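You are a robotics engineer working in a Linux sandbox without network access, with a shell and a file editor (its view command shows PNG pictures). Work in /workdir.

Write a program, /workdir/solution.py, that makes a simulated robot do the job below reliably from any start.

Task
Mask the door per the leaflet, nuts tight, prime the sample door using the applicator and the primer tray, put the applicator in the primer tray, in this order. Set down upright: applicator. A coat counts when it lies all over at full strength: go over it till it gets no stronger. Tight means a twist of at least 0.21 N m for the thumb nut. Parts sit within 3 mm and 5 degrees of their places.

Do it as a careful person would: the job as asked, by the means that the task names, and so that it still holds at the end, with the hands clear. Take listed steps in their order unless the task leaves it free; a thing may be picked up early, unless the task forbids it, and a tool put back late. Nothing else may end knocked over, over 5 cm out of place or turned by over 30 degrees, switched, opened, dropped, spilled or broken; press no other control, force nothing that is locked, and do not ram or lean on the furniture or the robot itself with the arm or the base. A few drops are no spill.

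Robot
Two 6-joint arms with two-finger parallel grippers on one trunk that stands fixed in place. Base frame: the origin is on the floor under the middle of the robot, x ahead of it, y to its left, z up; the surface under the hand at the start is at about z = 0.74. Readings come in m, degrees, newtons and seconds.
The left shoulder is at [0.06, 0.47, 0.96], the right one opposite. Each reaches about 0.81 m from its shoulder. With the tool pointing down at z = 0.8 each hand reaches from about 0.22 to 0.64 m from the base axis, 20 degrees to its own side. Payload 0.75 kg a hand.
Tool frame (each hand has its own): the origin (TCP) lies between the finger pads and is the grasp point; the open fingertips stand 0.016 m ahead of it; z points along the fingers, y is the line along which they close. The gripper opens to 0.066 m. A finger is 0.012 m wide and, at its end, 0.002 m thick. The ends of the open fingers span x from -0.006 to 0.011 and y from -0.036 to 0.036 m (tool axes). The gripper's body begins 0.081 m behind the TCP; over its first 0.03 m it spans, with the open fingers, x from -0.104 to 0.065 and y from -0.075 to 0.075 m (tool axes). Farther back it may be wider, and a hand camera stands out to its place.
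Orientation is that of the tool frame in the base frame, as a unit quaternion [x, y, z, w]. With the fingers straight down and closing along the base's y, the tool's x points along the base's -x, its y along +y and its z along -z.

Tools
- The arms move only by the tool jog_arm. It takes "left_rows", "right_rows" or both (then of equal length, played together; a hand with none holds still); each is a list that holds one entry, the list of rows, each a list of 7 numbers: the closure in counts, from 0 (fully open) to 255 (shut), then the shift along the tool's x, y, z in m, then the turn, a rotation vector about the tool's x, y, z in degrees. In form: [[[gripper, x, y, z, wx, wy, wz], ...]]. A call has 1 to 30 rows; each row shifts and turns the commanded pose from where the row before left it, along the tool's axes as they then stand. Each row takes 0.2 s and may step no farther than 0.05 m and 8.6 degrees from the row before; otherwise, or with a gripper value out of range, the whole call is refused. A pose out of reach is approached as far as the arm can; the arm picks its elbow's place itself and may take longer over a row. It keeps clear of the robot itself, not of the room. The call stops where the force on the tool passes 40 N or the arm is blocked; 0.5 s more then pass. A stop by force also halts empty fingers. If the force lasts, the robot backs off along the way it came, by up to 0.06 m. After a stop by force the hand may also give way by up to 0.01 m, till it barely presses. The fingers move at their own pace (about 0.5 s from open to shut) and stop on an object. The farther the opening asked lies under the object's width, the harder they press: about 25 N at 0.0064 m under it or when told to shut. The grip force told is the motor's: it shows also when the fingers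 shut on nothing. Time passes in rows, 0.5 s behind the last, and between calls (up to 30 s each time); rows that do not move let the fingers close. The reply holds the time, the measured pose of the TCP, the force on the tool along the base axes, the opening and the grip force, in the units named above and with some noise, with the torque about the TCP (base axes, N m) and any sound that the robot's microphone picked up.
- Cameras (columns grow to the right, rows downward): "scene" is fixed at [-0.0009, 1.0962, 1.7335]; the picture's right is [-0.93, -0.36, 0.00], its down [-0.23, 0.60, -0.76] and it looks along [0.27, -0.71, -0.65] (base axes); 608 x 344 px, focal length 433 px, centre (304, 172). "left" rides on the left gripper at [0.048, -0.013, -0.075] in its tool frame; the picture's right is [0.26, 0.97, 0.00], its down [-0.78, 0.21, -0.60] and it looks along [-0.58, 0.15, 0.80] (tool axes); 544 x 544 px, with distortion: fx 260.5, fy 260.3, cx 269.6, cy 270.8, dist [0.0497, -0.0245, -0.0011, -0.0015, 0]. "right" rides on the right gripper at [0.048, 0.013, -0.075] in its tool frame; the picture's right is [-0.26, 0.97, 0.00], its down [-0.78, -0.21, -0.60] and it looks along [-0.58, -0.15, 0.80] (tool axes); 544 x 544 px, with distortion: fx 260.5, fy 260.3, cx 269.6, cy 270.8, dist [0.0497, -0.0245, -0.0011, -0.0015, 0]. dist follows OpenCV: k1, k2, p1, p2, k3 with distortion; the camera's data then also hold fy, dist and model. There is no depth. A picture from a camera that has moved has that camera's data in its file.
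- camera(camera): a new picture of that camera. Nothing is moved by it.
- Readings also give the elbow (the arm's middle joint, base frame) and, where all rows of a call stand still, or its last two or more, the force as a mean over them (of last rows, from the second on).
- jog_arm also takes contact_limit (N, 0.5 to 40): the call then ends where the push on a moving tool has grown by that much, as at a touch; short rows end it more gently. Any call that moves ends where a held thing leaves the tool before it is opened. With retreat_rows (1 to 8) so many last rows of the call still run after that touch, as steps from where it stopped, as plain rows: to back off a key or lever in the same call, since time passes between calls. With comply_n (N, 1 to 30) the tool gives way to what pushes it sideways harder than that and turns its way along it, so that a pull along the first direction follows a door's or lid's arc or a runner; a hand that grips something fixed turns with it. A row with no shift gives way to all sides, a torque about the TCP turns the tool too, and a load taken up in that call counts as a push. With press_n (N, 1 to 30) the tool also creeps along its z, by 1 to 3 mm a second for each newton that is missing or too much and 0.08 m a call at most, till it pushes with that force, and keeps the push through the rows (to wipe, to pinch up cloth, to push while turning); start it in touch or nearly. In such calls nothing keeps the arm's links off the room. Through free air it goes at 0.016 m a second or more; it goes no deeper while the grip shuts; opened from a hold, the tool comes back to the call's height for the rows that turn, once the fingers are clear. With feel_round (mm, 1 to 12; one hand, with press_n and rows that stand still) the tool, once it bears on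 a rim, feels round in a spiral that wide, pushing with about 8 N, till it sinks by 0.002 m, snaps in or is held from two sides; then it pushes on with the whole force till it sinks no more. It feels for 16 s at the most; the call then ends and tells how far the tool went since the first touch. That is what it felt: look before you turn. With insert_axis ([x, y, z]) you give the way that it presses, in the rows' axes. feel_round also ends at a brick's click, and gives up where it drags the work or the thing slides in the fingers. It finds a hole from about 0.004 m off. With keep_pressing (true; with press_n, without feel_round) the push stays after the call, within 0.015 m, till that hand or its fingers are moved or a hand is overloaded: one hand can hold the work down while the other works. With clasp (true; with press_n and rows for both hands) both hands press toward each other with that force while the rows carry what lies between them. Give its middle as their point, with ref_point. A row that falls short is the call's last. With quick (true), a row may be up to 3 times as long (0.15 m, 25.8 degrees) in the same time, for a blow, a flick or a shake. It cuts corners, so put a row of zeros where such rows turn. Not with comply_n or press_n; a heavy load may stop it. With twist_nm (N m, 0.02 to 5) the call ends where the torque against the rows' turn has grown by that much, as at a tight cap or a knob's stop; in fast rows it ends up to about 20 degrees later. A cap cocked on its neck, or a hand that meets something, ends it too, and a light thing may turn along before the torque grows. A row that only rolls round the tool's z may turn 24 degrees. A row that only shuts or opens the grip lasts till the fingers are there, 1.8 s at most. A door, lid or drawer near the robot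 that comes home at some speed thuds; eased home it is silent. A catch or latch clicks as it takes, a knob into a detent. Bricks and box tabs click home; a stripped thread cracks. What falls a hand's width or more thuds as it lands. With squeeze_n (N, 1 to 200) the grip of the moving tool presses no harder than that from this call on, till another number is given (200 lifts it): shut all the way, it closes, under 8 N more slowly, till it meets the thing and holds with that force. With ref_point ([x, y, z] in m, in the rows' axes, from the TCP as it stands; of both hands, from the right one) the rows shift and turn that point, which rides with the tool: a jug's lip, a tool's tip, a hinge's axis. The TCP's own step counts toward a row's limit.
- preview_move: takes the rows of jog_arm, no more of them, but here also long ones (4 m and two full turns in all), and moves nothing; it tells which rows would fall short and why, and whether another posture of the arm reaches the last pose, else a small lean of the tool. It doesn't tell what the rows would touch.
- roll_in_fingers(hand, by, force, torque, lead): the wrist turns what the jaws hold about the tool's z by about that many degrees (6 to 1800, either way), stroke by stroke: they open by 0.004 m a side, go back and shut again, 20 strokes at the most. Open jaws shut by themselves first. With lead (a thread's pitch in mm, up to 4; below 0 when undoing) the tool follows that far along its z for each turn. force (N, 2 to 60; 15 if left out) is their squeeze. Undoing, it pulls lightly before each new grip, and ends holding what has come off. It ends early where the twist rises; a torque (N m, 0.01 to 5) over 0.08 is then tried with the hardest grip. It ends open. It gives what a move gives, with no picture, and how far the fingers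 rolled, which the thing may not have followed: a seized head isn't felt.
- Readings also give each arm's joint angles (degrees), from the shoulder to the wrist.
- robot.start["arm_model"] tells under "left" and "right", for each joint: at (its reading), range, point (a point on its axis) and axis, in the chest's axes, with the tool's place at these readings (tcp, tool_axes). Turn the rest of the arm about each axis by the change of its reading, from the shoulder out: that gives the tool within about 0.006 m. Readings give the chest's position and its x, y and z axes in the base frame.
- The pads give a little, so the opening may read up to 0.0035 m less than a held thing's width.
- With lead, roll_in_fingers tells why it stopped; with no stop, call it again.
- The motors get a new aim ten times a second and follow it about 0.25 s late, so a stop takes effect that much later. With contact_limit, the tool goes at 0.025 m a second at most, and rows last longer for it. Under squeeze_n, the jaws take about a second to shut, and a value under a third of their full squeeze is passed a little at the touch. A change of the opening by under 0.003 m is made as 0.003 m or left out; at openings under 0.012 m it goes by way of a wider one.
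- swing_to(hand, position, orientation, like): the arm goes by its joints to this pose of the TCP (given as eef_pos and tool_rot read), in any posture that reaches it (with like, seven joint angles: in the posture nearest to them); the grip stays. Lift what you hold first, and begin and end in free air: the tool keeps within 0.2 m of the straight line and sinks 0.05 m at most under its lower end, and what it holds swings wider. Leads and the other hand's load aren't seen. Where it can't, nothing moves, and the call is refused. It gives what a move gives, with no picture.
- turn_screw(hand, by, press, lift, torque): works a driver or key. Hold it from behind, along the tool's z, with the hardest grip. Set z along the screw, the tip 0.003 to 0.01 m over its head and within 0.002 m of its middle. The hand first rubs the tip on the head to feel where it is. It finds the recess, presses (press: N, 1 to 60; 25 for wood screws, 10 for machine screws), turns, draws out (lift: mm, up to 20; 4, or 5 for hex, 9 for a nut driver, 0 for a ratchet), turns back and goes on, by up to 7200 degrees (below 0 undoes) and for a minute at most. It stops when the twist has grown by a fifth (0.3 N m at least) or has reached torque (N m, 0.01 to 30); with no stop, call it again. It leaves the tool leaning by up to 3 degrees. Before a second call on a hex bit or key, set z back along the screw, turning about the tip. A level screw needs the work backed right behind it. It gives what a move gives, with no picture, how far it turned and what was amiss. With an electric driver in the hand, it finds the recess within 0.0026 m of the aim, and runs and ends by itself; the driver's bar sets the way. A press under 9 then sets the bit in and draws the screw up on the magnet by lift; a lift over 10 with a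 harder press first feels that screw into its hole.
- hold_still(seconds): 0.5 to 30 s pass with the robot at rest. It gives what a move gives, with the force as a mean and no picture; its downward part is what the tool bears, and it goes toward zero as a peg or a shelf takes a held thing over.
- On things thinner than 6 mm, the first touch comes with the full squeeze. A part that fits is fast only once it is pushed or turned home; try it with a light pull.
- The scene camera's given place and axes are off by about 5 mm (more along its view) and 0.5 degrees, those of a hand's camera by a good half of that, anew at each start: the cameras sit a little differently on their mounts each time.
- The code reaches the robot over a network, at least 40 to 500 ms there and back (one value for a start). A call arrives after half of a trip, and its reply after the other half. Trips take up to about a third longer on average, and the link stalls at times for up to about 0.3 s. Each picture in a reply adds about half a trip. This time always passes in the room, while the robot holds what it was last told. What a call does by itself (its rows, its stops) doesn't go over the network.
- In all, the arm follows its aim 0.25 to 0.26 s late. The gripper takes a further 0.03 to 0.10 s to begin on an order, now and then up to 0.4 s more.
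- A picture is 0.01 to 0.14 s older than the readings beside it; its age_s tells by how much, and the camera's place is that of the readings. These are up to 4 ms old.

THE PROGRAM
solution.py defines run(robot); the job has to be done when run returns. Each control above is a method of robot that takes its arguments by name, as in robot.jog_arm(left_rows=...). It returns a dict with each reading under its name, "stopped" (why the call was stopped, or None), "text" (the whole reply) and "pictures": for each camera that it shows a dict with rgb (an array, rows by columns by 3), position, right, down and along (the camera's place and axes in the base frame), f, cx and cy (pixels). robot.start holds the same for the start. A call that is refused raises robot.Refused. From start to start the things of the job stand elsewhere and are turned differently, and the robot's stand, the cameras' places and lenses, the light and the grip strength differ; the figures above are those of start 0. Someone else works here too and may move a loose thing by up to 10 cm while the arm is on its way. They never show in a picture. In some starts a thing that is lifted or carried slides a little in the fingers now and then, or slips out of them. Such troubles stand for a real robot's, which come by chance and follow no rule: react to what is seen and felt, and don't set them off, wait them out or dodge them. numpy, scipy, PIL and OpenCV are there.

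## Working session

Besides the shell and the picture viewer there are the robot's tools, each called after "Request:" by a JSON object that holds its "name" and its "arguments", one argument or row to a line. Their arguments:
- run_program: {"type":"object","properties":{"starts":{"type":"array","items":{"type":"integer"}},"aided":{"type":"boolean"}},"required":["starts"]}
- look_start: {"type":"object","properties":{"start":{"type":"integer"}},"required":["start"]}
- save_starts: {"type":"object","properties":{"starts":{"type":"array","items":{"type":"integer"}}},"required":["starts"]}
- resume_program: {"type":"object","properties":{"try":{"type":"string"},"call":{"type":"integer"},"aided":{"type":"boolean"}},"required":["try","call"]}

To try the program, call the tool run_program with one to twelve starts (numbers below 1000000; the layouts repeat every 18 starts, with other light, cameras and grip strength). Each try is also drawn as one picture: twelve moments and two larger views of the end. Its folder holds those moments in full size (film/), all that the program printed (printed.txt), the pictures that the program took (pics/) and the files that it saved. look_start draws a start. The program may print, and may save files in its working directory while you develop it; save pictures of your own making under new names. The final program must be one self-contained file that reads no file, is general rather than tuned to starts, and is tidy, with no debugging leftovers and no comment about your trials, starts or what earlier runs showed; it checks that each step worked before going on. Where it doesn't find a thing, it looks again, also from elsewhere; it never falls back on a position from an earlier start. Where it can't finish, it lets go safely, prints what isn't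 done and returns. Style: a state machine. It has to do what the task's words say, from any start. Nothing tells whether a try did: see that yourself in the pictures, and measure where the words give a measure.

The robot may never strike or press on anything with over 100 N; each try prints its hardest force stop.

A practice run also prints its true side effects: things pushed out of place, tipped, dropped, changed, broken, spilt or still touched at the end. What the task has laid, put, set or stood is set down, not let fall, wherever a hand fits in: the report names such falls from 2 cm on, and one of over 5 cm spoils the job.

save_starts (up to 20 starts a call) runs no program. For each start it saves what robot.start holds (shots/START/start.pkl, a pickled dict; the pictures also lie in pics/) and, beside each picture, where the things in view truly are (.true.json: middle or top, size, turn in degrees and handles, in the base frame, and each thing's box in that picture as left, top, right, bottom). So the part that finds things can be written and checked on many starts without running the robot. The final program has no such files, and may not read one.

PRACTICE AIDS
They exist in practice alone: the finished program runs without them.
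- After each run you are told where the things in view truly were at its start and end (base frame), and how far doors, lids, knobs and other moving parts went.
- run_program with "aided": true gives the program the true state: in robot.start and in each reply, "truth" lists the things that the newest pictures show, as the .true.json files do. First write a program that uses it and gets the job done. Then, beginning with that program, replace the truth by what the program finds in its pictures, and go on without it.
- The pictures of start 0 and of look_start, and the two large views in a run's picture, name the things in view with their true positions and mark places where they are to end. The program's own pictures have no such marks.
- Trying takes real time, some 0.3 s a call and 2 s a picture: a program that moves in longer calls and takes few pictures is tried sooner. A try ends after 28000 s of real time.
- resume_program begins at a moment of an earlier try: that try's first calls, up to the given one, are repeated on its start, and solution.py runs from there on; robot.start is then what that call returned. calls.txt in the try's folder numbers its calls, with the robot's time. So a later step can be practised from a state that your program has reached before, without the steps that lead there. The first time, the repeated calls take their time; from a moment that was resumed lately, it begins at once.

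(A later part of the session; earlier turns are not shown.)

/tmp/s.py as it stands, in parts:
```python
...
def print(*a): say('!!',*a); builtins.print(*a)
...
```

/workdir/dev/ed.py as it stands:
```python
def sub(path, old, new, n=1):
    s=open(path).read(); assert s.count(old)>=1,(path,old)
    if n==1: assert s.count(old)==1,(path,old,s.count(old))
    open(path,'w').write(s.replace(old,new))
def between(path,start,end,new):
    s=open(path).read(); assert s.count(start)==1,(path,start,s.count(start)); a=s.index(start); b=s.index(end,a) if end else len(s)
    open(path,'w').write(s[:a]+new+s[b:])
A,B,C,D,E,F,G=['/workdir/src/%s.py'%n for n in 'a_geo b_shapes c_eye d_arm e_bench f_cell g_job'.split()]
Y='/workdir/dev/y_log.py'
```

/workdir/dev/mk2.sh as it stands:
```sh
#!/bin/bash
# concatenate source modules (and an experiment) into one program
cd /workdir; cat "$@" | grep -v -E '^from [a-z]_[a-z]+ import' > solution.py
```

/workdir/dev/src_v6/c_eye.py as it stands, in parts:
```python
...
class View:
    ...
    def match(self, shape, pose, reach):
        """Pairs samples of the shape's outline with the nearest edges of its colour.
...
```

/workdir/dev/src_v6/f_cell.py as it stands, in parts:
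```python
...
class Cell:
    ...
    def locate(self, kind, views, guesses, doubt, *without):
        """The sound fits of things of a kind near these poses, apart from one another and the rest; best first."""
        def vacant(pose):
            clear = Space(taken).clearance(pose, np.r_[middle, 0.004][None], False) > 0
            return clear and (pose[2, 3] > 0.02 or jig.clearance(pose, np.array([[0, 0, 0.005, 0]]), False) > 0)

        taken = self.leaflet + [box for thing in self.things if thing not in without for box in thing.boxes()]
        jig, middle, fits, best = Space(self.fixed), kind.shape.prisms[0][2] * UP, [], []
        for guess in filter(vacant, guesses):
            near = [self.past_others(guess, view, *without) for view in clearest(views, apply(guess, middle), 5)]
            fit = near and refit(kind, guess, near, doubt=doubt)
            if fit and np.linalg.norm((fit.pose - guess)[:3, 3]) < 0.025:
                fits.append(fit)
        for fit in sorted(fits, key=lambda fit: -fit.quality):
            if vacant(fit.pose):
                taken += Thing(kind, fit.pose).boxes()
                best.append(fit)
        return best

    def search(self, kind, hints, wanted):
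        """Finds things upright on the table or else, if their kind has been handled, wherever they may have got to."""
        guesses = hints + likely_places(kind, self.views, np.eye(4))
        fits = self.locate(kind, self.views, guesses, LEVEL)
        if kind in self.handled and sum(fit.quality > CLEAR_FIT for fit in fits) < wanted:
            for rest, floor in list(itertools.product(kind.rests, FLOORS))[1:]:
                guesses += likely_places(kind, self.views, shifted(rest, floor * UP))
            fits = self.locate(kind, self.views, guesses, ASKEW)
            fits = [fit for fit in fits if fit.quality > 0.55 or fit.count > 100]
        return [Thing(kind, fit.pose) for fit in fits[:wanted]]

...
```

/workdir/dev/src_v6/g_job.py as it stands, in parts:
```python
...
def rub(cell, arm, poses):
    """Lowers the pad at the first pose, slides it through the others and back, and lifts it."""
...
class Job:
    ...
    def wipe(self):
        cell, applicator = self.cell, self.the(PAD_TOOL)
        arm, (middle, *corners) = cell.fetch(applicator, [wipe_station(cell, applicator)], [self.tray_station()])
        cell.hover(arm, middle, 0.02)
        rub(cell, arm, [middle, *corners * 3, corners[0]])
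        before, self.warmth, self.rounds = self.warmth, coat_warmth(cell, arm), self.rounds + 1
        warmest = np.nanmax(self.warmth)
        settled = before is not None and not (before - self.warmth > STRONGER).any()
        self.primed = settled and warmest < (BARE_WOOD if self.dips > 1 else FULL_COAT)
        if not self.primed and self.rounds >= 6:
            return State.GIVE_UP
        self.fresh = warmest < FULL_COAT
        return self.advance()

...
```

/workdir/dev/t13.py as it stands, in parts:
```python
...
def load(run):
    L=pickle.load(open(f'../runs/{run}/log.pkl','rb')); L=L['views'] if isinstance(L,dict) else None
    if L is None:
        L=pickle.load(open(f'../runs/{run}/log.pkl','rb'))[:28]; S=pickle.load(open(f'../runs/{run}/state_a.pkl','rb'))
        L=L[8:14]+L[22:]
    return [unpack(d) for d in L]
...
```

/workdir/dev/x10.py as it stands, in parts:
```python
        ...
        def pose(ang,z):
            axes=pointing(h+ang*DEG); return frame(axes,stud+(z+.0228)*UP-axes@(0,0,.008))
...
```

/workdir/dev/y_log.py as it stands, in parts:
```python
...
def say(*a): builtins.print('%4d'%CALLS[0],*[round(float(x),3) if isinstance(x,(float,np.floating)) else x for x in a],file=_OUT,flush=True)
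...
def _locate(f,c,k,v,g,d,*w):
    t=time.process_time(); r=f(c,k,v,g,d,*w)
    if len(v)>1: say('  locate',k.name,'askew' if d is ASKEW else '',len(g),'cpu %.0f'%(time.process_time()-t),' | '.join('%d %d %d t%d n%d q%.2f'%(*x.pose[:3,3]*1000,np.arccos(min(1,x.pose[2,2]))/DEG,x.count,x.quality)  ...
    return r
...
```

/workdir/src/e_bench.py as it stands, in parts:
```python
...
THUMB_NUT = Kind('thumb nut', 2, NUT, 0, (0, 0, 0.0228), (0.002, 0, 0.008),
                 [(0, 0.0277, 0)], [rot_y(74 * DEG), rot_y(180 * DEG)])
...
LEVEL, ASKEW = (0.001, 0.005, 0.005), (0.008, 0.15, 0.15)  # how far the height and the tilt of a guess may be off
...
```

```bash
cat /tmp/a.txt /tmp/b.txt; uptime
```

```text
== 78
193 480 40s -170 -14 1 t0 n90 q0.97 | -127 -159 0 t0 n202 q0.93 | 253 -279 7 t74 n65 q0.37 | -200 348 8 t74 n19 q0.36 | -208 366 35 t0 n14 q0.35
193 480 77s -170 -14 1 t0 n89 q0.97 | -127 -159 0 t0 n202 q0.93 | 253 683 63 t69 n30 q0.57 | 246 670 66 t91 n31 q0.54 | -171 -24 18 t42 n48 q0.49
230 480 35s -127 -159 0 t0 n208 q0.96 | -170 -14 1 t0 n90 q0.95 | 255 -268 7 t74 n66 q0.38 | -209 366 35 t0 n14 q0.36 | -202 379 17 t74 n19 q0.35
230 480 60s -127 -160 0 t0 n208 q0.97 | -170 -14 1 t0 n88 q0.93 | 239 659 68 t86 n31 q0.53 | 245 675 64 t79 n29 q0.52 | -225 361 29 t92 n25 q0.47
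267 480 26s -170 -14 1 t0 n89 q0.95 | -155 -207 29 t179 n125 q0.69 | 253 -289 7 t73 n59 q0.34
267 480 49s -170 -14 1 t0 n89 q0.95 | -155 -208 29 t176 n124 q0.68 | 255 687 62 t68 n31 q0.56 | 246 677 64 t82 n27 q0.50 | -171 -24 18 t41 n48 q0.49
340 480 44s 108 0 43 t0 n233 q0.97 | -155 -207 29 t179 n152 q0.75
340 480 88s 108 0 44 t0 n232 q0.97 | -155 -207 29 t179 n150 q0.73 | -225 -339 25 t91 n38 q0.36 | -226 -396 10 t92 n38 q0.35 | -224 -350 51 t91 n38 q0.35
392 480 27s 107 0 44 t0 n186 q0.91 | -115 -43 46 t73 n206 q0.80 | -195 376 32 t74 n21 q0.35 | -199 372 8 t74 n19 q0.34
392 480 53s 107 0 44 t0 n185 q0.90 | -114 -43 46 t72 n202 q0.79 | -225 360 25 t92 n25 q0.48 | -201 371 1 t73 n23 q0.42 | -200 580 25 t89 n20 q0.38
== 80
201 480 25s -91 -442 1 t0 n92 q0.92 | -63 -267 29 t179 n72 q0.74 | -226 582 58 t74 n19 q0.38 | -230 603 32 t73 n17 q0.35
201 480 46s -91 -442 1 t0 n92 q0.91 | -66 -263 29 t166 n78 q0.78 | -216 553 64 t55 n21 q0.42 | -220 569 41 t56 n21 q0.41 | -201 577 33 t89 n19 q0.37
239 480 21s -94 -441 1 t0 n93 q0.93 | -64 -267 29 t179 n76 q0.77 | -200 343 32 t73 n18 q0.34
239 480 43s -94 -441 2 t0 n93 q0.93 | -66 -263 29 t167 n75 q0.77 | -210 604 25 t89 n28 q0.52 | -224 576 66 t61 n18 q0.38 | -200 342 30 t73 n19 q0.35
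277 480 23s -95 -439 1 t0 n92 q0.91 | -63 -267 29 t179 n72 q0.73 | -62 -277 7 t73 n42 q0.40 | -213 616 8 t74 n19 q0.37
277 480 46s -95 -439 2 t0 n92 q0.91 | -66 -263 29 t168 n80 q0.80 | -224 560 79 t88 n21 q0.40 | -225 564 53 t90 n21 q0.40 | -230 -562 27 t83 n20 q0.38
308 480 27s -63 -379 0 t0 n130 q0.89 | -63 -267 29 t179 n71 q0.73 | -58 -276 7 t74 n45 q0.43
308 480 54s -63 -379 0 t0 n131 q0.90 | -66 -263 29 t167 n76 q0.77 | -209 603 28 t88 n27 q0.51 | -220 567 44 t55 n23 q0.45 | -222 576 68 t64 n17 q0.37
363 480 27s -64 -267 29 t179 n77 q0.79
363 480 48s -66 -265 29 t170 n80 q0.82 | -218 562 51 t55 n22 q0.42 | -212 575 32 t56 n20 q0.37 | -224 562 76 t86 n19 q0.37 | -230 -554 25 t82 n21 q0.37
== 83
285 480 41s 108 -292 0 t0 n203 q0.93 | 157 -456 27 t179 n191 q0.76
285 480 72s 108 -292 0 t0 n203 q0.92 | 155 -455 27 t174 n188 q0.76 | -207 596 36 t89 n29 q0.56 | 91 -565 27 t19 n27 q0.52 | 121 -567 26 t19 n28 q0.52
324 480 33s 102 -234 27 t179 n192 q0.83 | 157 -456 27 t179 n194 q0.79
324 480 69s 101 -234 27 t178 n191 q0.82 | 155 -456 27 t175 n190 q0.78 | -235 308 55 t90 n23 q0.55 | -209 597 35 t89 n28 q0.52 | 114 -571 24 t18 n26 q0.49
354 480 35s 102 -234 28 t179 n165 q0.79 | 157 -456 27 t179 n193 q0.77
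354 480 66s 101 -234 27 t178 n166 q0.79 | 155 -455 28 t175 n188 q0.75 | -226 587 14 t54 n23 q0.43 | -231 315 62 t91 n18 q0.43 | -219 563 48 t55 n21 q0.41
386 480 36s 102 -234 28 t179 n168 q0.78 | 157 -456 27 t179 n189 q0.77
386 480 71s 102 -234 27 t178 n167 q0.77 | 155 -455 27 t174 n188 q0.76 | -211 608 20 t89 n28 q0.53 | -234 311 57 t91 n20 q0.48 | -221 567 43 t54 n23 q0.43
417 480 33s 101 -234 28 t179 n158 q0.79 | 156 -455 28 t179 n187 q0.76 | -231 599 32 t74 n19 q0.38
417 480 65s 101 -234 27 t178 n160 q0.81 | 156 -455 28 t175 n188 q0.77 | -207 594 24 t89 n25 q0.47 | -234 307 52 t88 n31 q0.44 | -224 560 77 t88 n22 q0.42
== 85
241 480 43s -175 -405 0 t0 n38 q1.00 | -175 -406 9 t0 n38 q1.00 | -175 -408 77 t179 n38 q0.93 | 48 -330 28 t179 n187 q0.78 | -201 -340 8 t74 n20 q0.38
241 480 81s -175 -405 4 t0 n38 q1.00 | -176 -410 74 t173 n32 q1.00 | 48 -330 28 t178 n183 q0.76 | -161 -401 -4 t84 n24 q0.46 | -220 560 51 t54 n23 q0.43
304 480 52s 48 -330 27 t179 n166 q0.77 | 54 -325 16 t73 n92 q0.37
304 480 92s 48 -330 27 t179 n166 q0.77 | 157 -69 -7 t41 n73 q0.41 | -226 -413 19 t94 n41 q0.37 | 388 498 48 t17 n101 q0.37 | -225 -315 41 t93 n20 q0.37
329 480 28s 48 -330 27 t179 n189 q0.78 | 144 -580 24 t0 n21 q0.40 | 144 -550 35 t0 n20 q0.38 | -202 -375 58 t73 n20 q0.37 | -211 546 64 t179 n17 q0.37
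329 480 55s 48 -330 27 t178 n186 q0.77 | 114 -555 32 t17 n25 q0.47 | 134 -561 30 t14 n25 q0.46 | -224 -390 62 t92 n24 q0.45 | -201 -328 0 t78 n24 q0.44
354 480 27s 48 -330 28 t179 n182 q0.75 | -230 590 44 t74 n20 q0.40 | -207 -380 57 t73 n21 q0.39 | -227 580 58 t73 n18 q0.36 | -202 -412 58 t74 n19 q0.36
354 480 53s 48 -330 28 t178 n182 q0.76 | 113 -550 33 t17 n26 q0.49 | 140 -578 23 t14 n24 q0.45 | -218 556 56 t54 n24 q0.45 | -224 -394 69 t91 n22 q0.42
384 480 30s 48 -330 28 t179 n192 q0.80 | -211 -309 52 t179 n17 q0.38 | 133 -579 24 t0 n20 q0.37 | -203 -406 32 t74 n20 q0.37 | -217 568 78 t179 n17 q0.36
384 480 57s 48 -330 28 t179 n190 q0.80 | 113 -548 35 t16 n25 q0.47 | 156 -563 29 t14 n25 q0.46 | -219 556 58 t54 n23 q0.43 | -210 -310 54 t177 n19 q0.42
== 86
235 480 27s 21 -400 0 t0 n124 q0.93 | 26 -490 1 t0 n86 q0.90 | 297 -580 24 t0 n39 q0.42 | -236 598 32 t74 n18 q0.36
235 480 50s 20 -400 1 t2 n123 q0.91 | 24 -489 1 t5 n84 q0.85 | 283 -559 31 t14 n49 q0.58 | -227 551 54 t90 n23 q0.44 | -222 557 53 t53 n23 q0.43
297 480 53s 25 -489 2 t0 n149 q0.82 | -28 -442 30 t179 n128 q0.69 | 245 -517 49 t0 n36 q0.49
297 480 106s 24 -488 3 t2 n150 q0.83 | -30 -441 30 t173 n134 q0.71 | 250 -514 50 t20 n49 q0.64 | 387 499 47 t12 n98 q0.36
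359 480 62s -28 -442 29 t179 n144 q0.72 | -47 -514 32 t179 n127 q0.57 | 249 -518 49 t0 n30 q0.37
359 480 124s -28 -441 28 t177 n141 q0.74 | 246 -505 52 t23 n47 q0.60 | -47 -513 29 t176 n119 q0.54 | 387 498 47 t14 n97 q0.36
434 476 91s -28 -443 30 t179 n142 q0.63 | -47 -514 31 t179 n134 q0.63
434 476 177s -30 -441 30 t174 n156 q0.70 | -47 -514 31 t176 n128 q0.60 | 386 499 48 t14 n99 q0.37
459 480 38s -46 -515 28 t179 n97 q0.70 | -27 -443 28 t179 n94 q0.66 | 225 -550 35 t0 n24 q0.44 | -43 -526 8 t74 n56 q0.37 | -77 -507 50 t0 n35 q0.34
459 480 68s -51 -511 27 t162 n111 q0.77 | -31 -440 27 t167 n108 q0.75 | 229 -555 32 t17 n35 q0.66 | 157 -574 25 t12 n27 q0.51 | 146 -556 32 t15 n27 q0.51
== 72
282 480 39s 113 -434 0 t0 n187 q0.90 | -11 -438 28 t179 n113 q0.71 | 107 -428 5 t74 n101 q0.47 | 119 127 6 t73 n30 q0.39 | 112 130 8 t74 n28 q0.35
282 480 72s 113 -434 0 t0 n185 q0.90 | -15 -433 27 t163 n130 q0.81 | 245 674 66 t91 n31 q0.55 | 307 672 65 t76 n29 q0.52 | 297 659 68 t91 n27 q0.48
331 480 29s 108 0 43 t0 n185 q0.90 | -11 -438 28 t179 n110 q0.73 | 101 -3 48 t73 n121 q0.55 | 102 3 47 t73 n120 q0.53 | -216 490 32 t73 n20 q0.37
331 480 58s 107 0 43 t0 n185 q0.89 | -14 -433 27 t164 n128 q0.81 | -229 516 13 t83 n25 q0.47 | -212 526 5 t88 n22 q0.42 | 388 521 64 t93 n122 q0.38
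356 480 30s 107 0 44 t0 n191 q0.93 | -11 -438 28 t179 n113 q0.72 | -198 -341 18 t73 n18 q0.33
356 480 58s 106 0 43 t4 n100 q0.94 | -15 -433 27 t163 n133 q0.84 | -226 501 -15 t84 n22 q0.42 | -208 211 80 t83 n22 q0.40 | -231 484 27 t82 n23 q0.39
381 480 25s 107 0 44 t0 n191 q0.92 | -11 -438 28 t179 n104 q0.72 | 101 3 48 t73 n118 q0.52 | -215 509 37 t179 n17 q0.37 | -196 -354 58 t73 n18 q0.33
381 480 48s 107 0 43 t0 n190 q0.91 | -15 -433 27 t163 n122 q0.82 | -230 515 14 t81 n27 q0.51 | -228 498 -1 t83 n22 q0.43 | 388 499 46 t15 n114 q0.39
 18:34:51 up 11:43,  0 users,  load average: 1.04, 1.54, 1.39
```

```bash
cd /workdir && for r in 025_start14 030_start86 031_start81; do echo "== $r"; grep " take \|left the tool\|DROP" runs/$r/out.txt | cut -c1-110 | head -12; done; grep -h "not in the fingers" runs/0[23]*/printed.txt | sort | uniq -c; echo; echo slides; grep -H "  hold \[" runs/032*/out.txt runs/028*/out.txt | python3 -c "
import sys,re
for l in sys.stdin:
    m=re.match(r'runs/(\S+)/out.txt:\s*(\d+)\s+hold \[(.*?)\].* w (\S+) at \[(.*)\]',l)
    v=[float(x) for x in m[3].split()]
    if (v[0]**2+v[1]**2+v[2]**2)**.5>3.5: print(m[1],m[2],v,m[4],m[5])
"
```

```text
== 025_start14
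  63 take end shield left lean -7 head 0 at [-29.91 179.73   0.21] 2
  84 take end shield right lean -35 head 0 at [  60.95 -254.49    0.1 ] 177
 109 take side shield left lean -14 head 180 at [ 32.14 466.2   -0.71] -57
 134 take side shield left lean -7 head 0 at [-21.14 278.74  -1.39] 2
 141 STOP stopped in row 5 (left hand): the held thing left the tool; the commanded pose is now the measured o
 141 !! mount: the left arm was stopped: stopped in row 5 (left hand): the held thing left the tool; the comma
 164 take side shield left lean -7 head 0 at [-23.16 280.5   -1.22] 2
 185 take thumb nut right lean 7 head 0 at [  21.68 -400.      0.93] 120
 202 take thumb nut left lean 21 head 0 at [-118.89 -166.48    0.72] -100
 226 take thumb nut right lean 35 head 0 at [  26.63 -489.69    0.99] 100
 493 take applicator right lean -42 head 0 at [-136.54 -291.38    0.5 ] -87
 523 take applicator left lean 14 head 0 at [-16.84 -36.01  23.42] -90
== 030_start86
  67 take end shield left lean -7 head 0 at [-29.93 180.28  -0.3 ] 1
  77 STOP stopped in row 6 (left hand): the held thing left the tool; the commanded pose is now the measured o
  77 !! mount: the left arm was stopped: stopped in row 6 (left hand): the held thing left the tool; the comma
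 104 take end shield left lean -7 head 0 at [-29.07 175.26  -0.94] -1
 116 DROP end shield 1.0 at [ -1.42 100.09  48.84]
 145 take end shield left lean 0 head 0 at [ 0.21 99.83 30.83] 0
 169 take end shield right lean -35 head 0 at [  60.13 -255.71   -0.49] 178
 195 take side shield left lean -14 head 180 at [ 32.74 466.43  -3.68] -57
 205 DROP side shield 0.66 at [122.39 174.78  62.75]
 234 take side shield left lean 14 head 0 at [146.46 179.43  -1.66] -60
 258 take side shield left lean -7 head 0 at [-22.18 279.3   -2.44] 2
 278 take thumb nut right lean 7 head 0 at [  21.08 -400.9     0.22] 120
== 031_start81
  67 take end shield left lean 0 head 0 at [ 27.91 208.02  -0.31] -17
  92 take end shield right lean -21 head 0 at [-151.68 -331.32    0.59] 91
 116 take side shield left lean 14 head 0 at [113.6  323.81  -0.26] 0
 141 take side shield left lean -7 head 0 at [ 12.02 442.73  -0.42] 1
 172 take side shield left lean -7 head 0 at [ 26.86 378.5   -0.54] -1
 195 take thumb nut right lean -7 head 0 at [ -15.3  -321.69   -0.25] 0
 213 take thumb nut left lean 28 head 0 at [-118.11 -167.58    0.59] -80
 236 take thumb nut right lean 21 head 0 at [ -71.94 -300.36   -0.16] 140
 245 DROP thumb nut at [ -73.67 -300.86   30.9 ]
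 274 take thumb nut right lean 21 head 0 at [ -72.77 -300.82    1.02] 140
 283 DROP thumb nut at [ -72.62 -300.3    30.17]
 312 take thumb nut right lean 21 head 0 at [ -71.68 -300.84    0.39] 140

slides
032_start100 155 [0.77, -0.04, 7.06, -0.43, -0.02, 0.25] 0.013 81.18 -1.75 60.06
032_start100 180 [-0.8, -0.11, 4.5, 0.27, 0.04, -0.13] 0.013 -85.43   0.04  62.36
032_start100 411 [-1.66, 0.83, 4.22, -0.67, 1.09, -1.23] 0.023   61.26 -313.65   35.27
032_start100 441 [1.76, 0.46, 7.49, -0.44, -1.15, 0.27] 0.023  98.83 100.66 135.48
032_start101 167 [-2.38, 0.24, 4.07, -0.69, 0.21, 0.03] 0.013 82.33 -0.83 63.95
032_start101 546 [2.1, 0.28, 11.31, 0.28, -9.05, 0.03] 0.023 100.37  98.59  82.65
032_start101 565 [0.31, -0.53, 6.73, -0.2, -8.48, -0.27] 0.023 -3.22 -5.25 51.28
032_start90 590 [1.04, 0.2, 4.81, -0.31, -3.93, -0.06] 0.043 -1.84  2.4  52.03
032_start91 109 [-1.2, -0.32, 5.54, 1.14, 0.23, -0.07] 0.013    2.52 -100.1    58.53
032_start91 194 [-0.34, -0.01, 5.04, -0.37, -0.08, 0.14] 0.013 -87.51   1.94  60.65
032_start91 428 [-0.15, 0.21, 5.15, 0.21, -1.17, -0.03] 0.023 -117.99 -260.79   24.32
032_start91 515 [3.75, -0.85, 0.95, 1.73, 7.56, 0.26] 0.023  93.11 105.23  91.6 
032_start91 520 [-3.66, 0.69, -0.79, -1.44, -7.74, -0.32] 0.023   72.02 -245.88   53.43
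032_start93 163 [0.01, 0.27, 4.11, 0.05, 2.02, -0.31] 0.013 79.85 -3.31 65.66
032_start93 205 [-0.66, -0.04, 3.99, 0.01, -0.05, -0.11] 0.013 -84.44   0.61  63.11
032_start93 530 [1.14, 0.04, 4.49, 0.11, -2.76, -0.02] 0.023 -52.69  49.34  88.38
032_start93 532 [0.98, -0.12, 4.79, 0.48, -2.59, -0.13] 0.023  0.27 -0.15 53.14
032_start93 548 [0.78, -0.01, 3.72, 0.25, -1.04, -0.03] 0.023  0.92 -0.95 54.57
032_start96 122 [-2.28, -0.42, -2.72, -0.08, -0.22, -0.1] 0.013 -26.65 333.92  30.08
032_start97 106 [1.42, -0.09, 3.99, 0.31, -0.69, 0.17] 0.013    1.05 -101.16   45.78
032_start97 430 [1.25, -0.3, 6.66, 0.28, -2.08, -0.09] 0.023 -1.68 -0.49 47.85
032_start97 489 [-2.57, -0.04, 6.29, 0.33, 0.9, 0.09] 0.023  105.82 -393.3    49.39
032_start99 457 [-0.2, 0.18, 7.04, -0.31, -3.56, -0.07] 0.023 -1.51 -3.02 50.25
028_start55 367 [-0.94, -0.19, 4.08, 0.53, -2.78, -0.03] 0.023 -120.46 -258.96   24.94
028_start57 172 [1.19, 0.48, -3.61, 0.7, -2.13, -0.02] 0.026 -121.05 -171.28   33.67
028_start74 110 [4.7, 0.03, 1.86, 0.02, -0.61, 0.1] 0.013   5.52 -99.76  30.55
028_start74 126 [-0.15, 0.08, 3.83, -0.73, 0.2, -0.01] 0.013 77.84  2.06 65.43
028_start74 500 [0.8, 0.51, 3.76, -1.05, -2.15, 0.6] 0.023   91.86 -319.98   46.28
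028_start77 96 [1.13, 0.23, 5.01, -0.44, -0.08, -0.6] 0.013   28.8  -262.07   20.66
028_start77 158 [0.3, -0.09, 5.2, 0.39, 0.02, -0.24] 0.013 -85.49  -0.92  63.48
```

```bash
cd /workdir && for r in runs/031_* runs/030_*; do if grep -q "DROP applicator" $r/out.txt; then echo "== $r"; grep -A200 "DROP applicator" $r/out.txt | grep "DROP\|locate appl\|!!\|take appl" | cut -c1-170 | head -14; fi; done
```

```text
== runs/031_start78
 425 DROP applicator at [ -73.26 -394.4    30.55]
 427 !! dip: injected drop
 454   locate applicator  3 cpu 0 -84 -395 1 t0 n138 q0.89
 454 take applicator right lean 42 head 90 at [ -84.89 -395.79    1.34] 9
== runs/031_start81
 344 DROP applicator at [ -53.53 -197.78   29.99]
 346 !! dip: injected drop
 382   locate applicator  2 cpu 0 -48 -259 0 t0 n195 q0.85
 382 take applicator right lean -28 head 90 at [ -48.   -259.22    0.58] -150
 410 take applicator left lean 21 head 0 at [-6.19 -2.26 23.93] 0
 413 !! wipe: the applicator is not where it was
 438   locate applicator  2 cpu 0 
 438   locate applicator askew 139 cpu 24 -5 -48 25 t1 n131 q0.92
 438 take applicator left lean 28 head 0 at [ -5.46 -48.25  25.05] -1
 484 take applicator right lean 28 head 0 at [-18.7  -39.96  24.57] 90
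 494 DROP applicator at [-19.54 -38.6   54.85]
 496 !! stow: injected drop
 499 !! recover: the right arm was stopped: stopped in row 9 (right hand): the held thing left the tool; the commanded pose is now the measured one
 524   locate applicator  1 cpu 0 
== runs/031_start82
 380 DROP applicator at [-17.26 -36.02  52.73]
 382 !! wipe: injected drop
 417   locate applicator  3 cpu 0 -17 38 24 t0 n154 q0.88
 417 take applicator left lean 21 head 0 at [-17.23  38.8   24.36] -89
 425 DROP applicator at [-18.95  39.96  53.47]
 427 !! wipe: injected drop
 462   locate applicator  3 cpu 0 -16 36 24 t0 n218 q0.94
 462 take applicator left lean 21 head 0 at [-16.6   36.22  24.52] -90
 511 take applicator right lean -35 head 0 at [-16.53 -39.47  24.29] -90
== runs/031_start84
 414 DROP applicator at [ -9.14 -50.03  53.61]
 416 !! wipe: injected drop
 443   locate applicator  2 cpu 0 
 443   locate applicator askew 140 cpu 19 -7 -54 24 t0 n78 q0.97 | -7 -21 61 t116 n98 q0.38
 443 take applicator left lean 14 head 0 at [ -7.75 -54.65  24.67] 0
 453 DROP applicator at [-10.28 -54.17  49.43]
 455 !! wipe: injected drop
 491   locate applicator  3 cpu 0 -5 31 24 t0 n242 q0.90
 491 take applicator left lean 14 head 0 at [-5.78 31.22 24.95] -119
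 551 take applicator right lean -42 head 0 at [-16.45 -39.9   24.26] -89
== runs/031_start89
 249 DROP applicator at [-171.81 -285.32   28.35]
 251 !! dip: injected drop
 286   locate applicator  3 cpu 0 -116 -338 0 t0 n125 q0.75
 286 take applicator right lean 35 head 0 at [-116.95 -338.47    0.46] 121
 313 take applicator left lean 28 head 90 at [-5.38 13.84 23.93] -120
 316 !! wipe: the applicator is not where it was
 341   locate applicator  3 cpu 0 
 341   locate applicator askew 163 cpu 31 -6 -32 24 t0 n361 q0.84
 341 take applicator left lean 28 head 90 at [ -6.15 -32.26  24.94] -120
 391 take applicator right lean 35 head 0 at [ -3.73 -34.56  24.29] 60
 401 DROP applicator at [ -5.   -36.44  49.5 ]
 403 !! stow: injected drop
 438   locate applicator  3 cpu 0 -5 -31 24 t0 n212 q0.81
 438 take applicator right lean 35 head 0 at [ -5.37 -31.    24.5 ] 59
== runs/030_start79
 350 DROP applicator 0.49 at [  82.97 -220.44   66.7 ]
 352 !! wipe: injected drop
 379   locate applicator  3 cpu 0 78 -218 0 t0 n290 q0.89
 379 take applicator right lean -28 head 0 at [  78.84 -218.69    0.43] -83
 395 take applicator left lean 21 head 0 at [-17.44 -36.78  24.4 ] -89
 440 take applicator right lean -28 head 0 at [-17.39 -39.62  24.1 ] -90
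== runs/030_start80
 401 DROP applicator 1.0 at [-20.62 -37.16  36.72]
 403 !! wipe: injected drop
 438   locate applicator  3 cpu 0 -4 -31 24 t0 n222 q0.83
 438 take applicator left lean 35 head 90 at [ -4.75 -31.26  24.83] -120
 485 take applicator right lean 28 head 0 at [ -4.39 -32.72  24.67] 60
== runs/030_start81
 426 DROP applicator 0.4 at [ -2.17 -10.91  51.17]
 428 !! wipe: injected drop
 463   locate applicator  3 cpu 0 -17 38 24 t0 n152 q0.89
 463 take applicator left lean 21 head 0 at [-17.64  38.15  24.01] -89
 510 take applicator right lean 28 head 0 at [-17.34 -40.04  24.28] 91
== runs/030_start83
 378 DROP applicator 0.41 at [  18.63 -215.23   77.27]
 380 !! wipe: injected drop
 407   locate applicator  2 cpu 0 
 407   locate applicator askew 44 cpu 8 68 -273 24 t101 n203 q0.38
 407 !! wipe: the applicator cannot be brought to its place
 432   locate applicator  2 cpu 0 68 -272 24 t101 n203 q0.40
 432   locate applicator askew 52 cpu 10 68 -272 24 t101 n205 q0.40
 432 !! wipe: the applicator cannot be brought to its place
 457   locate applicator  2 cpu 0 68 -273 24 t101 n208 q0.40
 457   locate applicator askew 52 cpu 8 68 -273 24 t102 n211 q0.41
 457 !! wipe: the applicator cannot be brought to its place
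 482   locate applicator  2 cpu 0 68 -273 25 t102 n205 q0.41
 482   locate applicator askew 53 cpu 10 68 -273 25 t102 n213 q0.42
 482 !! wipe: the applicator cannot be brought to its place
== runs/030_start85
 368 DROP applicator 1.0 at [-18.54 -39.58  34.88]
 370 !! wipe: injected drop
 405   locate applicator  3 cpu 0 -18 -38 25 t0 n140 q0.95
 405 take applicator left lean 21 head 0 at [-18.88 -38.96  25.05] -92
 448 take applicator right lean -28 head 0 at [-16.91 -39.56  24.4 ] -90
== runs/030_start86
 489 DROP applicator 1.0 at [-18.97 -37.45  38.18]
 491 !! wipe: injected drop
 527   locate applicator  3 cpu 0 -16 -35 22 t0 n157 q0.84
 527 take applicator left lean 14 head 0 at [-16.39 -35.65  22.65] -90
 571 take applicator right lean -42 head 0 at [-17.79 -38.93  25.41] -90
== runs/030_start87
 351 DROP applicator 1.0 at [ 157.52 -306.75   36.2 ]
 353 !! dip: injected drop
 389   locate applicator  3 cpu 1 33 -256 0 t0 n344 q0.88
 389 take applicator right lean 42 head 0 at [  33.33 -256.05    0.12] -29
```

```bash
cd /workdir && tail -32 runs/031_start81/out.txt | cut -c1-200; tail -22 /tmp/b.txt | head -2
```

```text
 674   locate applicator askew 60 cpu 9 18 -43 41 t26 n60 q0.42
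 674 stock complete False prime 92 -385 -1 73 tilt 0
 699   locate primer tray  11 cpu 2 93 -385 -3 t0 n974 q0.79 | 87 -382 1 t2 n632 q0.42
 699   locate applicator  0 cpu 0 
 699   locate applicator askew 60 cpu 9 
 699 stock complete False prime 93 -385 -3 73 tilt 0
 724   locate primer tray  11 cpu 2 94 -385 -3 t0 n723 q0.67
 724   locate applicator  0 cpu 0 
 724   locate applicator askew 51 cpu 8 39 -70 48 t80 n146 q0.30
 724 stock complete True prime 94 -385 -3 73 tilt 0 | appli 39 -70 48 -155 tilt 80
 724 == STOW real 2282 cpu 433 sim 1571
 724 !! stow: the applicator cannot be brought to its place
 724 == RECOVER real 2284 cpu 435 sim 1571
 724 == SURVEY real 2284 cpu 435 sim 1571
 749   locate primer tray  11 cpu 1 92 -385 -1 t0 n896 q0.80
 749   locate applicator  1 cpu 0 
 749   locate applicator askew 60 cpu 10 
 749 stock complete False prime 92 -385 -1 72 tilt 0
 774   locate primer tray  11 cpu 2 93 -385 -3 t0 n945 q0.77
 774   locate applicator  0 cpu 0 
 774   locate applicator askew 68 cpu 11 
 774 stock complete False prime 93 -385 -3 73 tilt 0
 799   locate primer tray  11 cpu 2 94 -385 -4 t0 n743 q0.68
 799   locate applicator  0 cpu 0 
 799   locate applicator askew 51 cpu 10 16 -29 59 t130 n157 q0.29 | 27 -22 44 t32 n146 q0.27
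 799 stock complete True prime 94 -385 -4 73 tilt 0 | appli 16 -29 59 104 tilt 130
 799 == STOW real 2544 cpu 543 sim 1759
 799 !! stow: the applicator cannot be brought to its place
 799 == GIVE_UP real 2546 cpu 545 sim 1759
 799 == FINISH real 2547 cpu 545 sim 1759
 800 !! not done: putting the applicator in the tray
 800 == END real 2565 cpu 545 sim 1792
== 86
235 480 27s 21 -400 0 t0 n124 q0.93 | 26 -490 1 t0 n86 q0.90 | 297 -580 24 t0 n39 q0.42 | -236 598 32 t74 n18 q0.36
```

```bash
cd /workdir && grep -A16 " 484 take applicator" runs/031_start81/out.txt | cut -c1-200; python - <<'EOF'
import pickle
R=pickle.load(open('/workdir/runs/031_start81/rep.pkl','rb'))
for r in R:
    if 486<r['n']<503: print(r['n'],r['right_width'],r['right_grip_force'],r['right_eef_pos'],r['stopped'] and r['stopped'][:60], r['kw'].get('right_rows',[[[None]]])[0][0][0])
EOF
```

```text
 484 take applicator right lean 28 head 0 at [-18.7  -39.96  24.57] 90
 487   check applicator [ 0.1   1.61 -0.86  0.13  0.28 -0.13] 76 0.88 0.86
 489   check applicator [-0.57 -0.9   0.25 -0.03  0.26  0.22] 51 0.80 0.78
 494   hold [-0.33  0.08 -0.26  0.   -0.48 -0.17] True 51 0.89 -1.00 w 0.023 at [-19.54 -38.6   54.85]
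 494   miss [-0.01  0.29  0.18  0.39  0.41 -0.21] grip 26.1
 494 DROP applicator at [-19.54 -38.6   54.85]
 496 !! stow: injected drop
 496 == RECOVER real 1542 cpu 155 sim 1050
 498   hold [14.81 -0.41 26.91  0.02  0.76  0.61] True 65 0.92 -1.00 w 0.023 at [-20.85 -38.77  54.04]
 499 STOP stopped in row 9 (right hand): the held thing left the tool; the commanded pose is now the measured one [[-12.5, -15.6, -2.0]]
 499 !! recover: the right arm was stopped: stopped in row 9 (right hand): the held thing left the tool; the commanded pose is now the measured one
 499 == RECOVER real 1552 cpu 155 sim 1056
 499 == SURVEY real 1553 cpu 155 sim 1056
 524   locate primer tray  11 cpu 1 93 -386 -1 t0 n585 q0.76
 524   locate applicator  1 cpu 0 
 524   locate applicator askew 70 cpu 9 24 -40 37 t11 n61 q0.43
 524 stock complete False prime 93 -386 -1 72 tilt 0
488 0.0439 0.1 [0.4263, 0.0462, 0.8114] None 85
490 0.0439 0.2 [0.4253, 0.0426, 0.8037] None 85
491 0.0439 0.1 [0.4248, 0.0435, 0.8073] None 85
492 0.0229 25.8 [0.4243, 0.0436, 0.8074] None 255
493 0.0229 26.1 [0.4239, 0.0439, 0.8379] None 255
495 0.0299 0.0 [0.4242, 0.0441, 0.8379] None 139
496 0.0229 26.3 [0.4237, 0.0437, 0.8383] None 255
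497 0.0229 25.6 [0.4228, 0.044, 0.8678] None 255
499 0.0 20.7 [0.4298, 0.0475, 0.8675] stopped in row 9 (right hand): the held thing left the tool; 255
500 0.0 20.5 [0.3924, -0.0119, 0.9632] None 255
502 0.0 20.5 [0.2307, -0.0189, 0.9558] None 255
```

```bash
cd /workdir/dev && python - <<'EOF'
from ed import *
sub(F,"""            fits = self.locate(kind, self.views, guesses, ASKEW)
""","""            fits = self.locate(kind, self.views, guesses, LEVEL if kind is THUMB_NUT else ASKEW)
""")
sub(F,"""        for fit in sorted(fits, key=lambda fit: -fit.quality):
""","""        for fit in sorted(fits, key=lambda fit: 1.5 * fit.pose[2, 3] - fit.quality):  # one view does not tell heights
""")
sub(G,"""        rub(cell, arm, [middle, *corners * 3, corners[0]])
""","""        midline = [(corners[0] + corners[1]) / 2, (corners[2] + corners[3]) / 2]
        rub(cell, arm, [middle, *corners * 3, corners[0], *midline])
""")
sub(Y,"""say('  locate',k.name,'askew' if d is ASKEW else '',""","""say('  locate',k.name,'askew' if d is ASKEW or len(g)>100 else '',""")
EOF
cd .. && awk 'length>120{print FILENAME": "FNR}' src/*.py; dev/mk2.sh src/[a-g]_*.py dev/y_log.py
```

```text
(no output)
```

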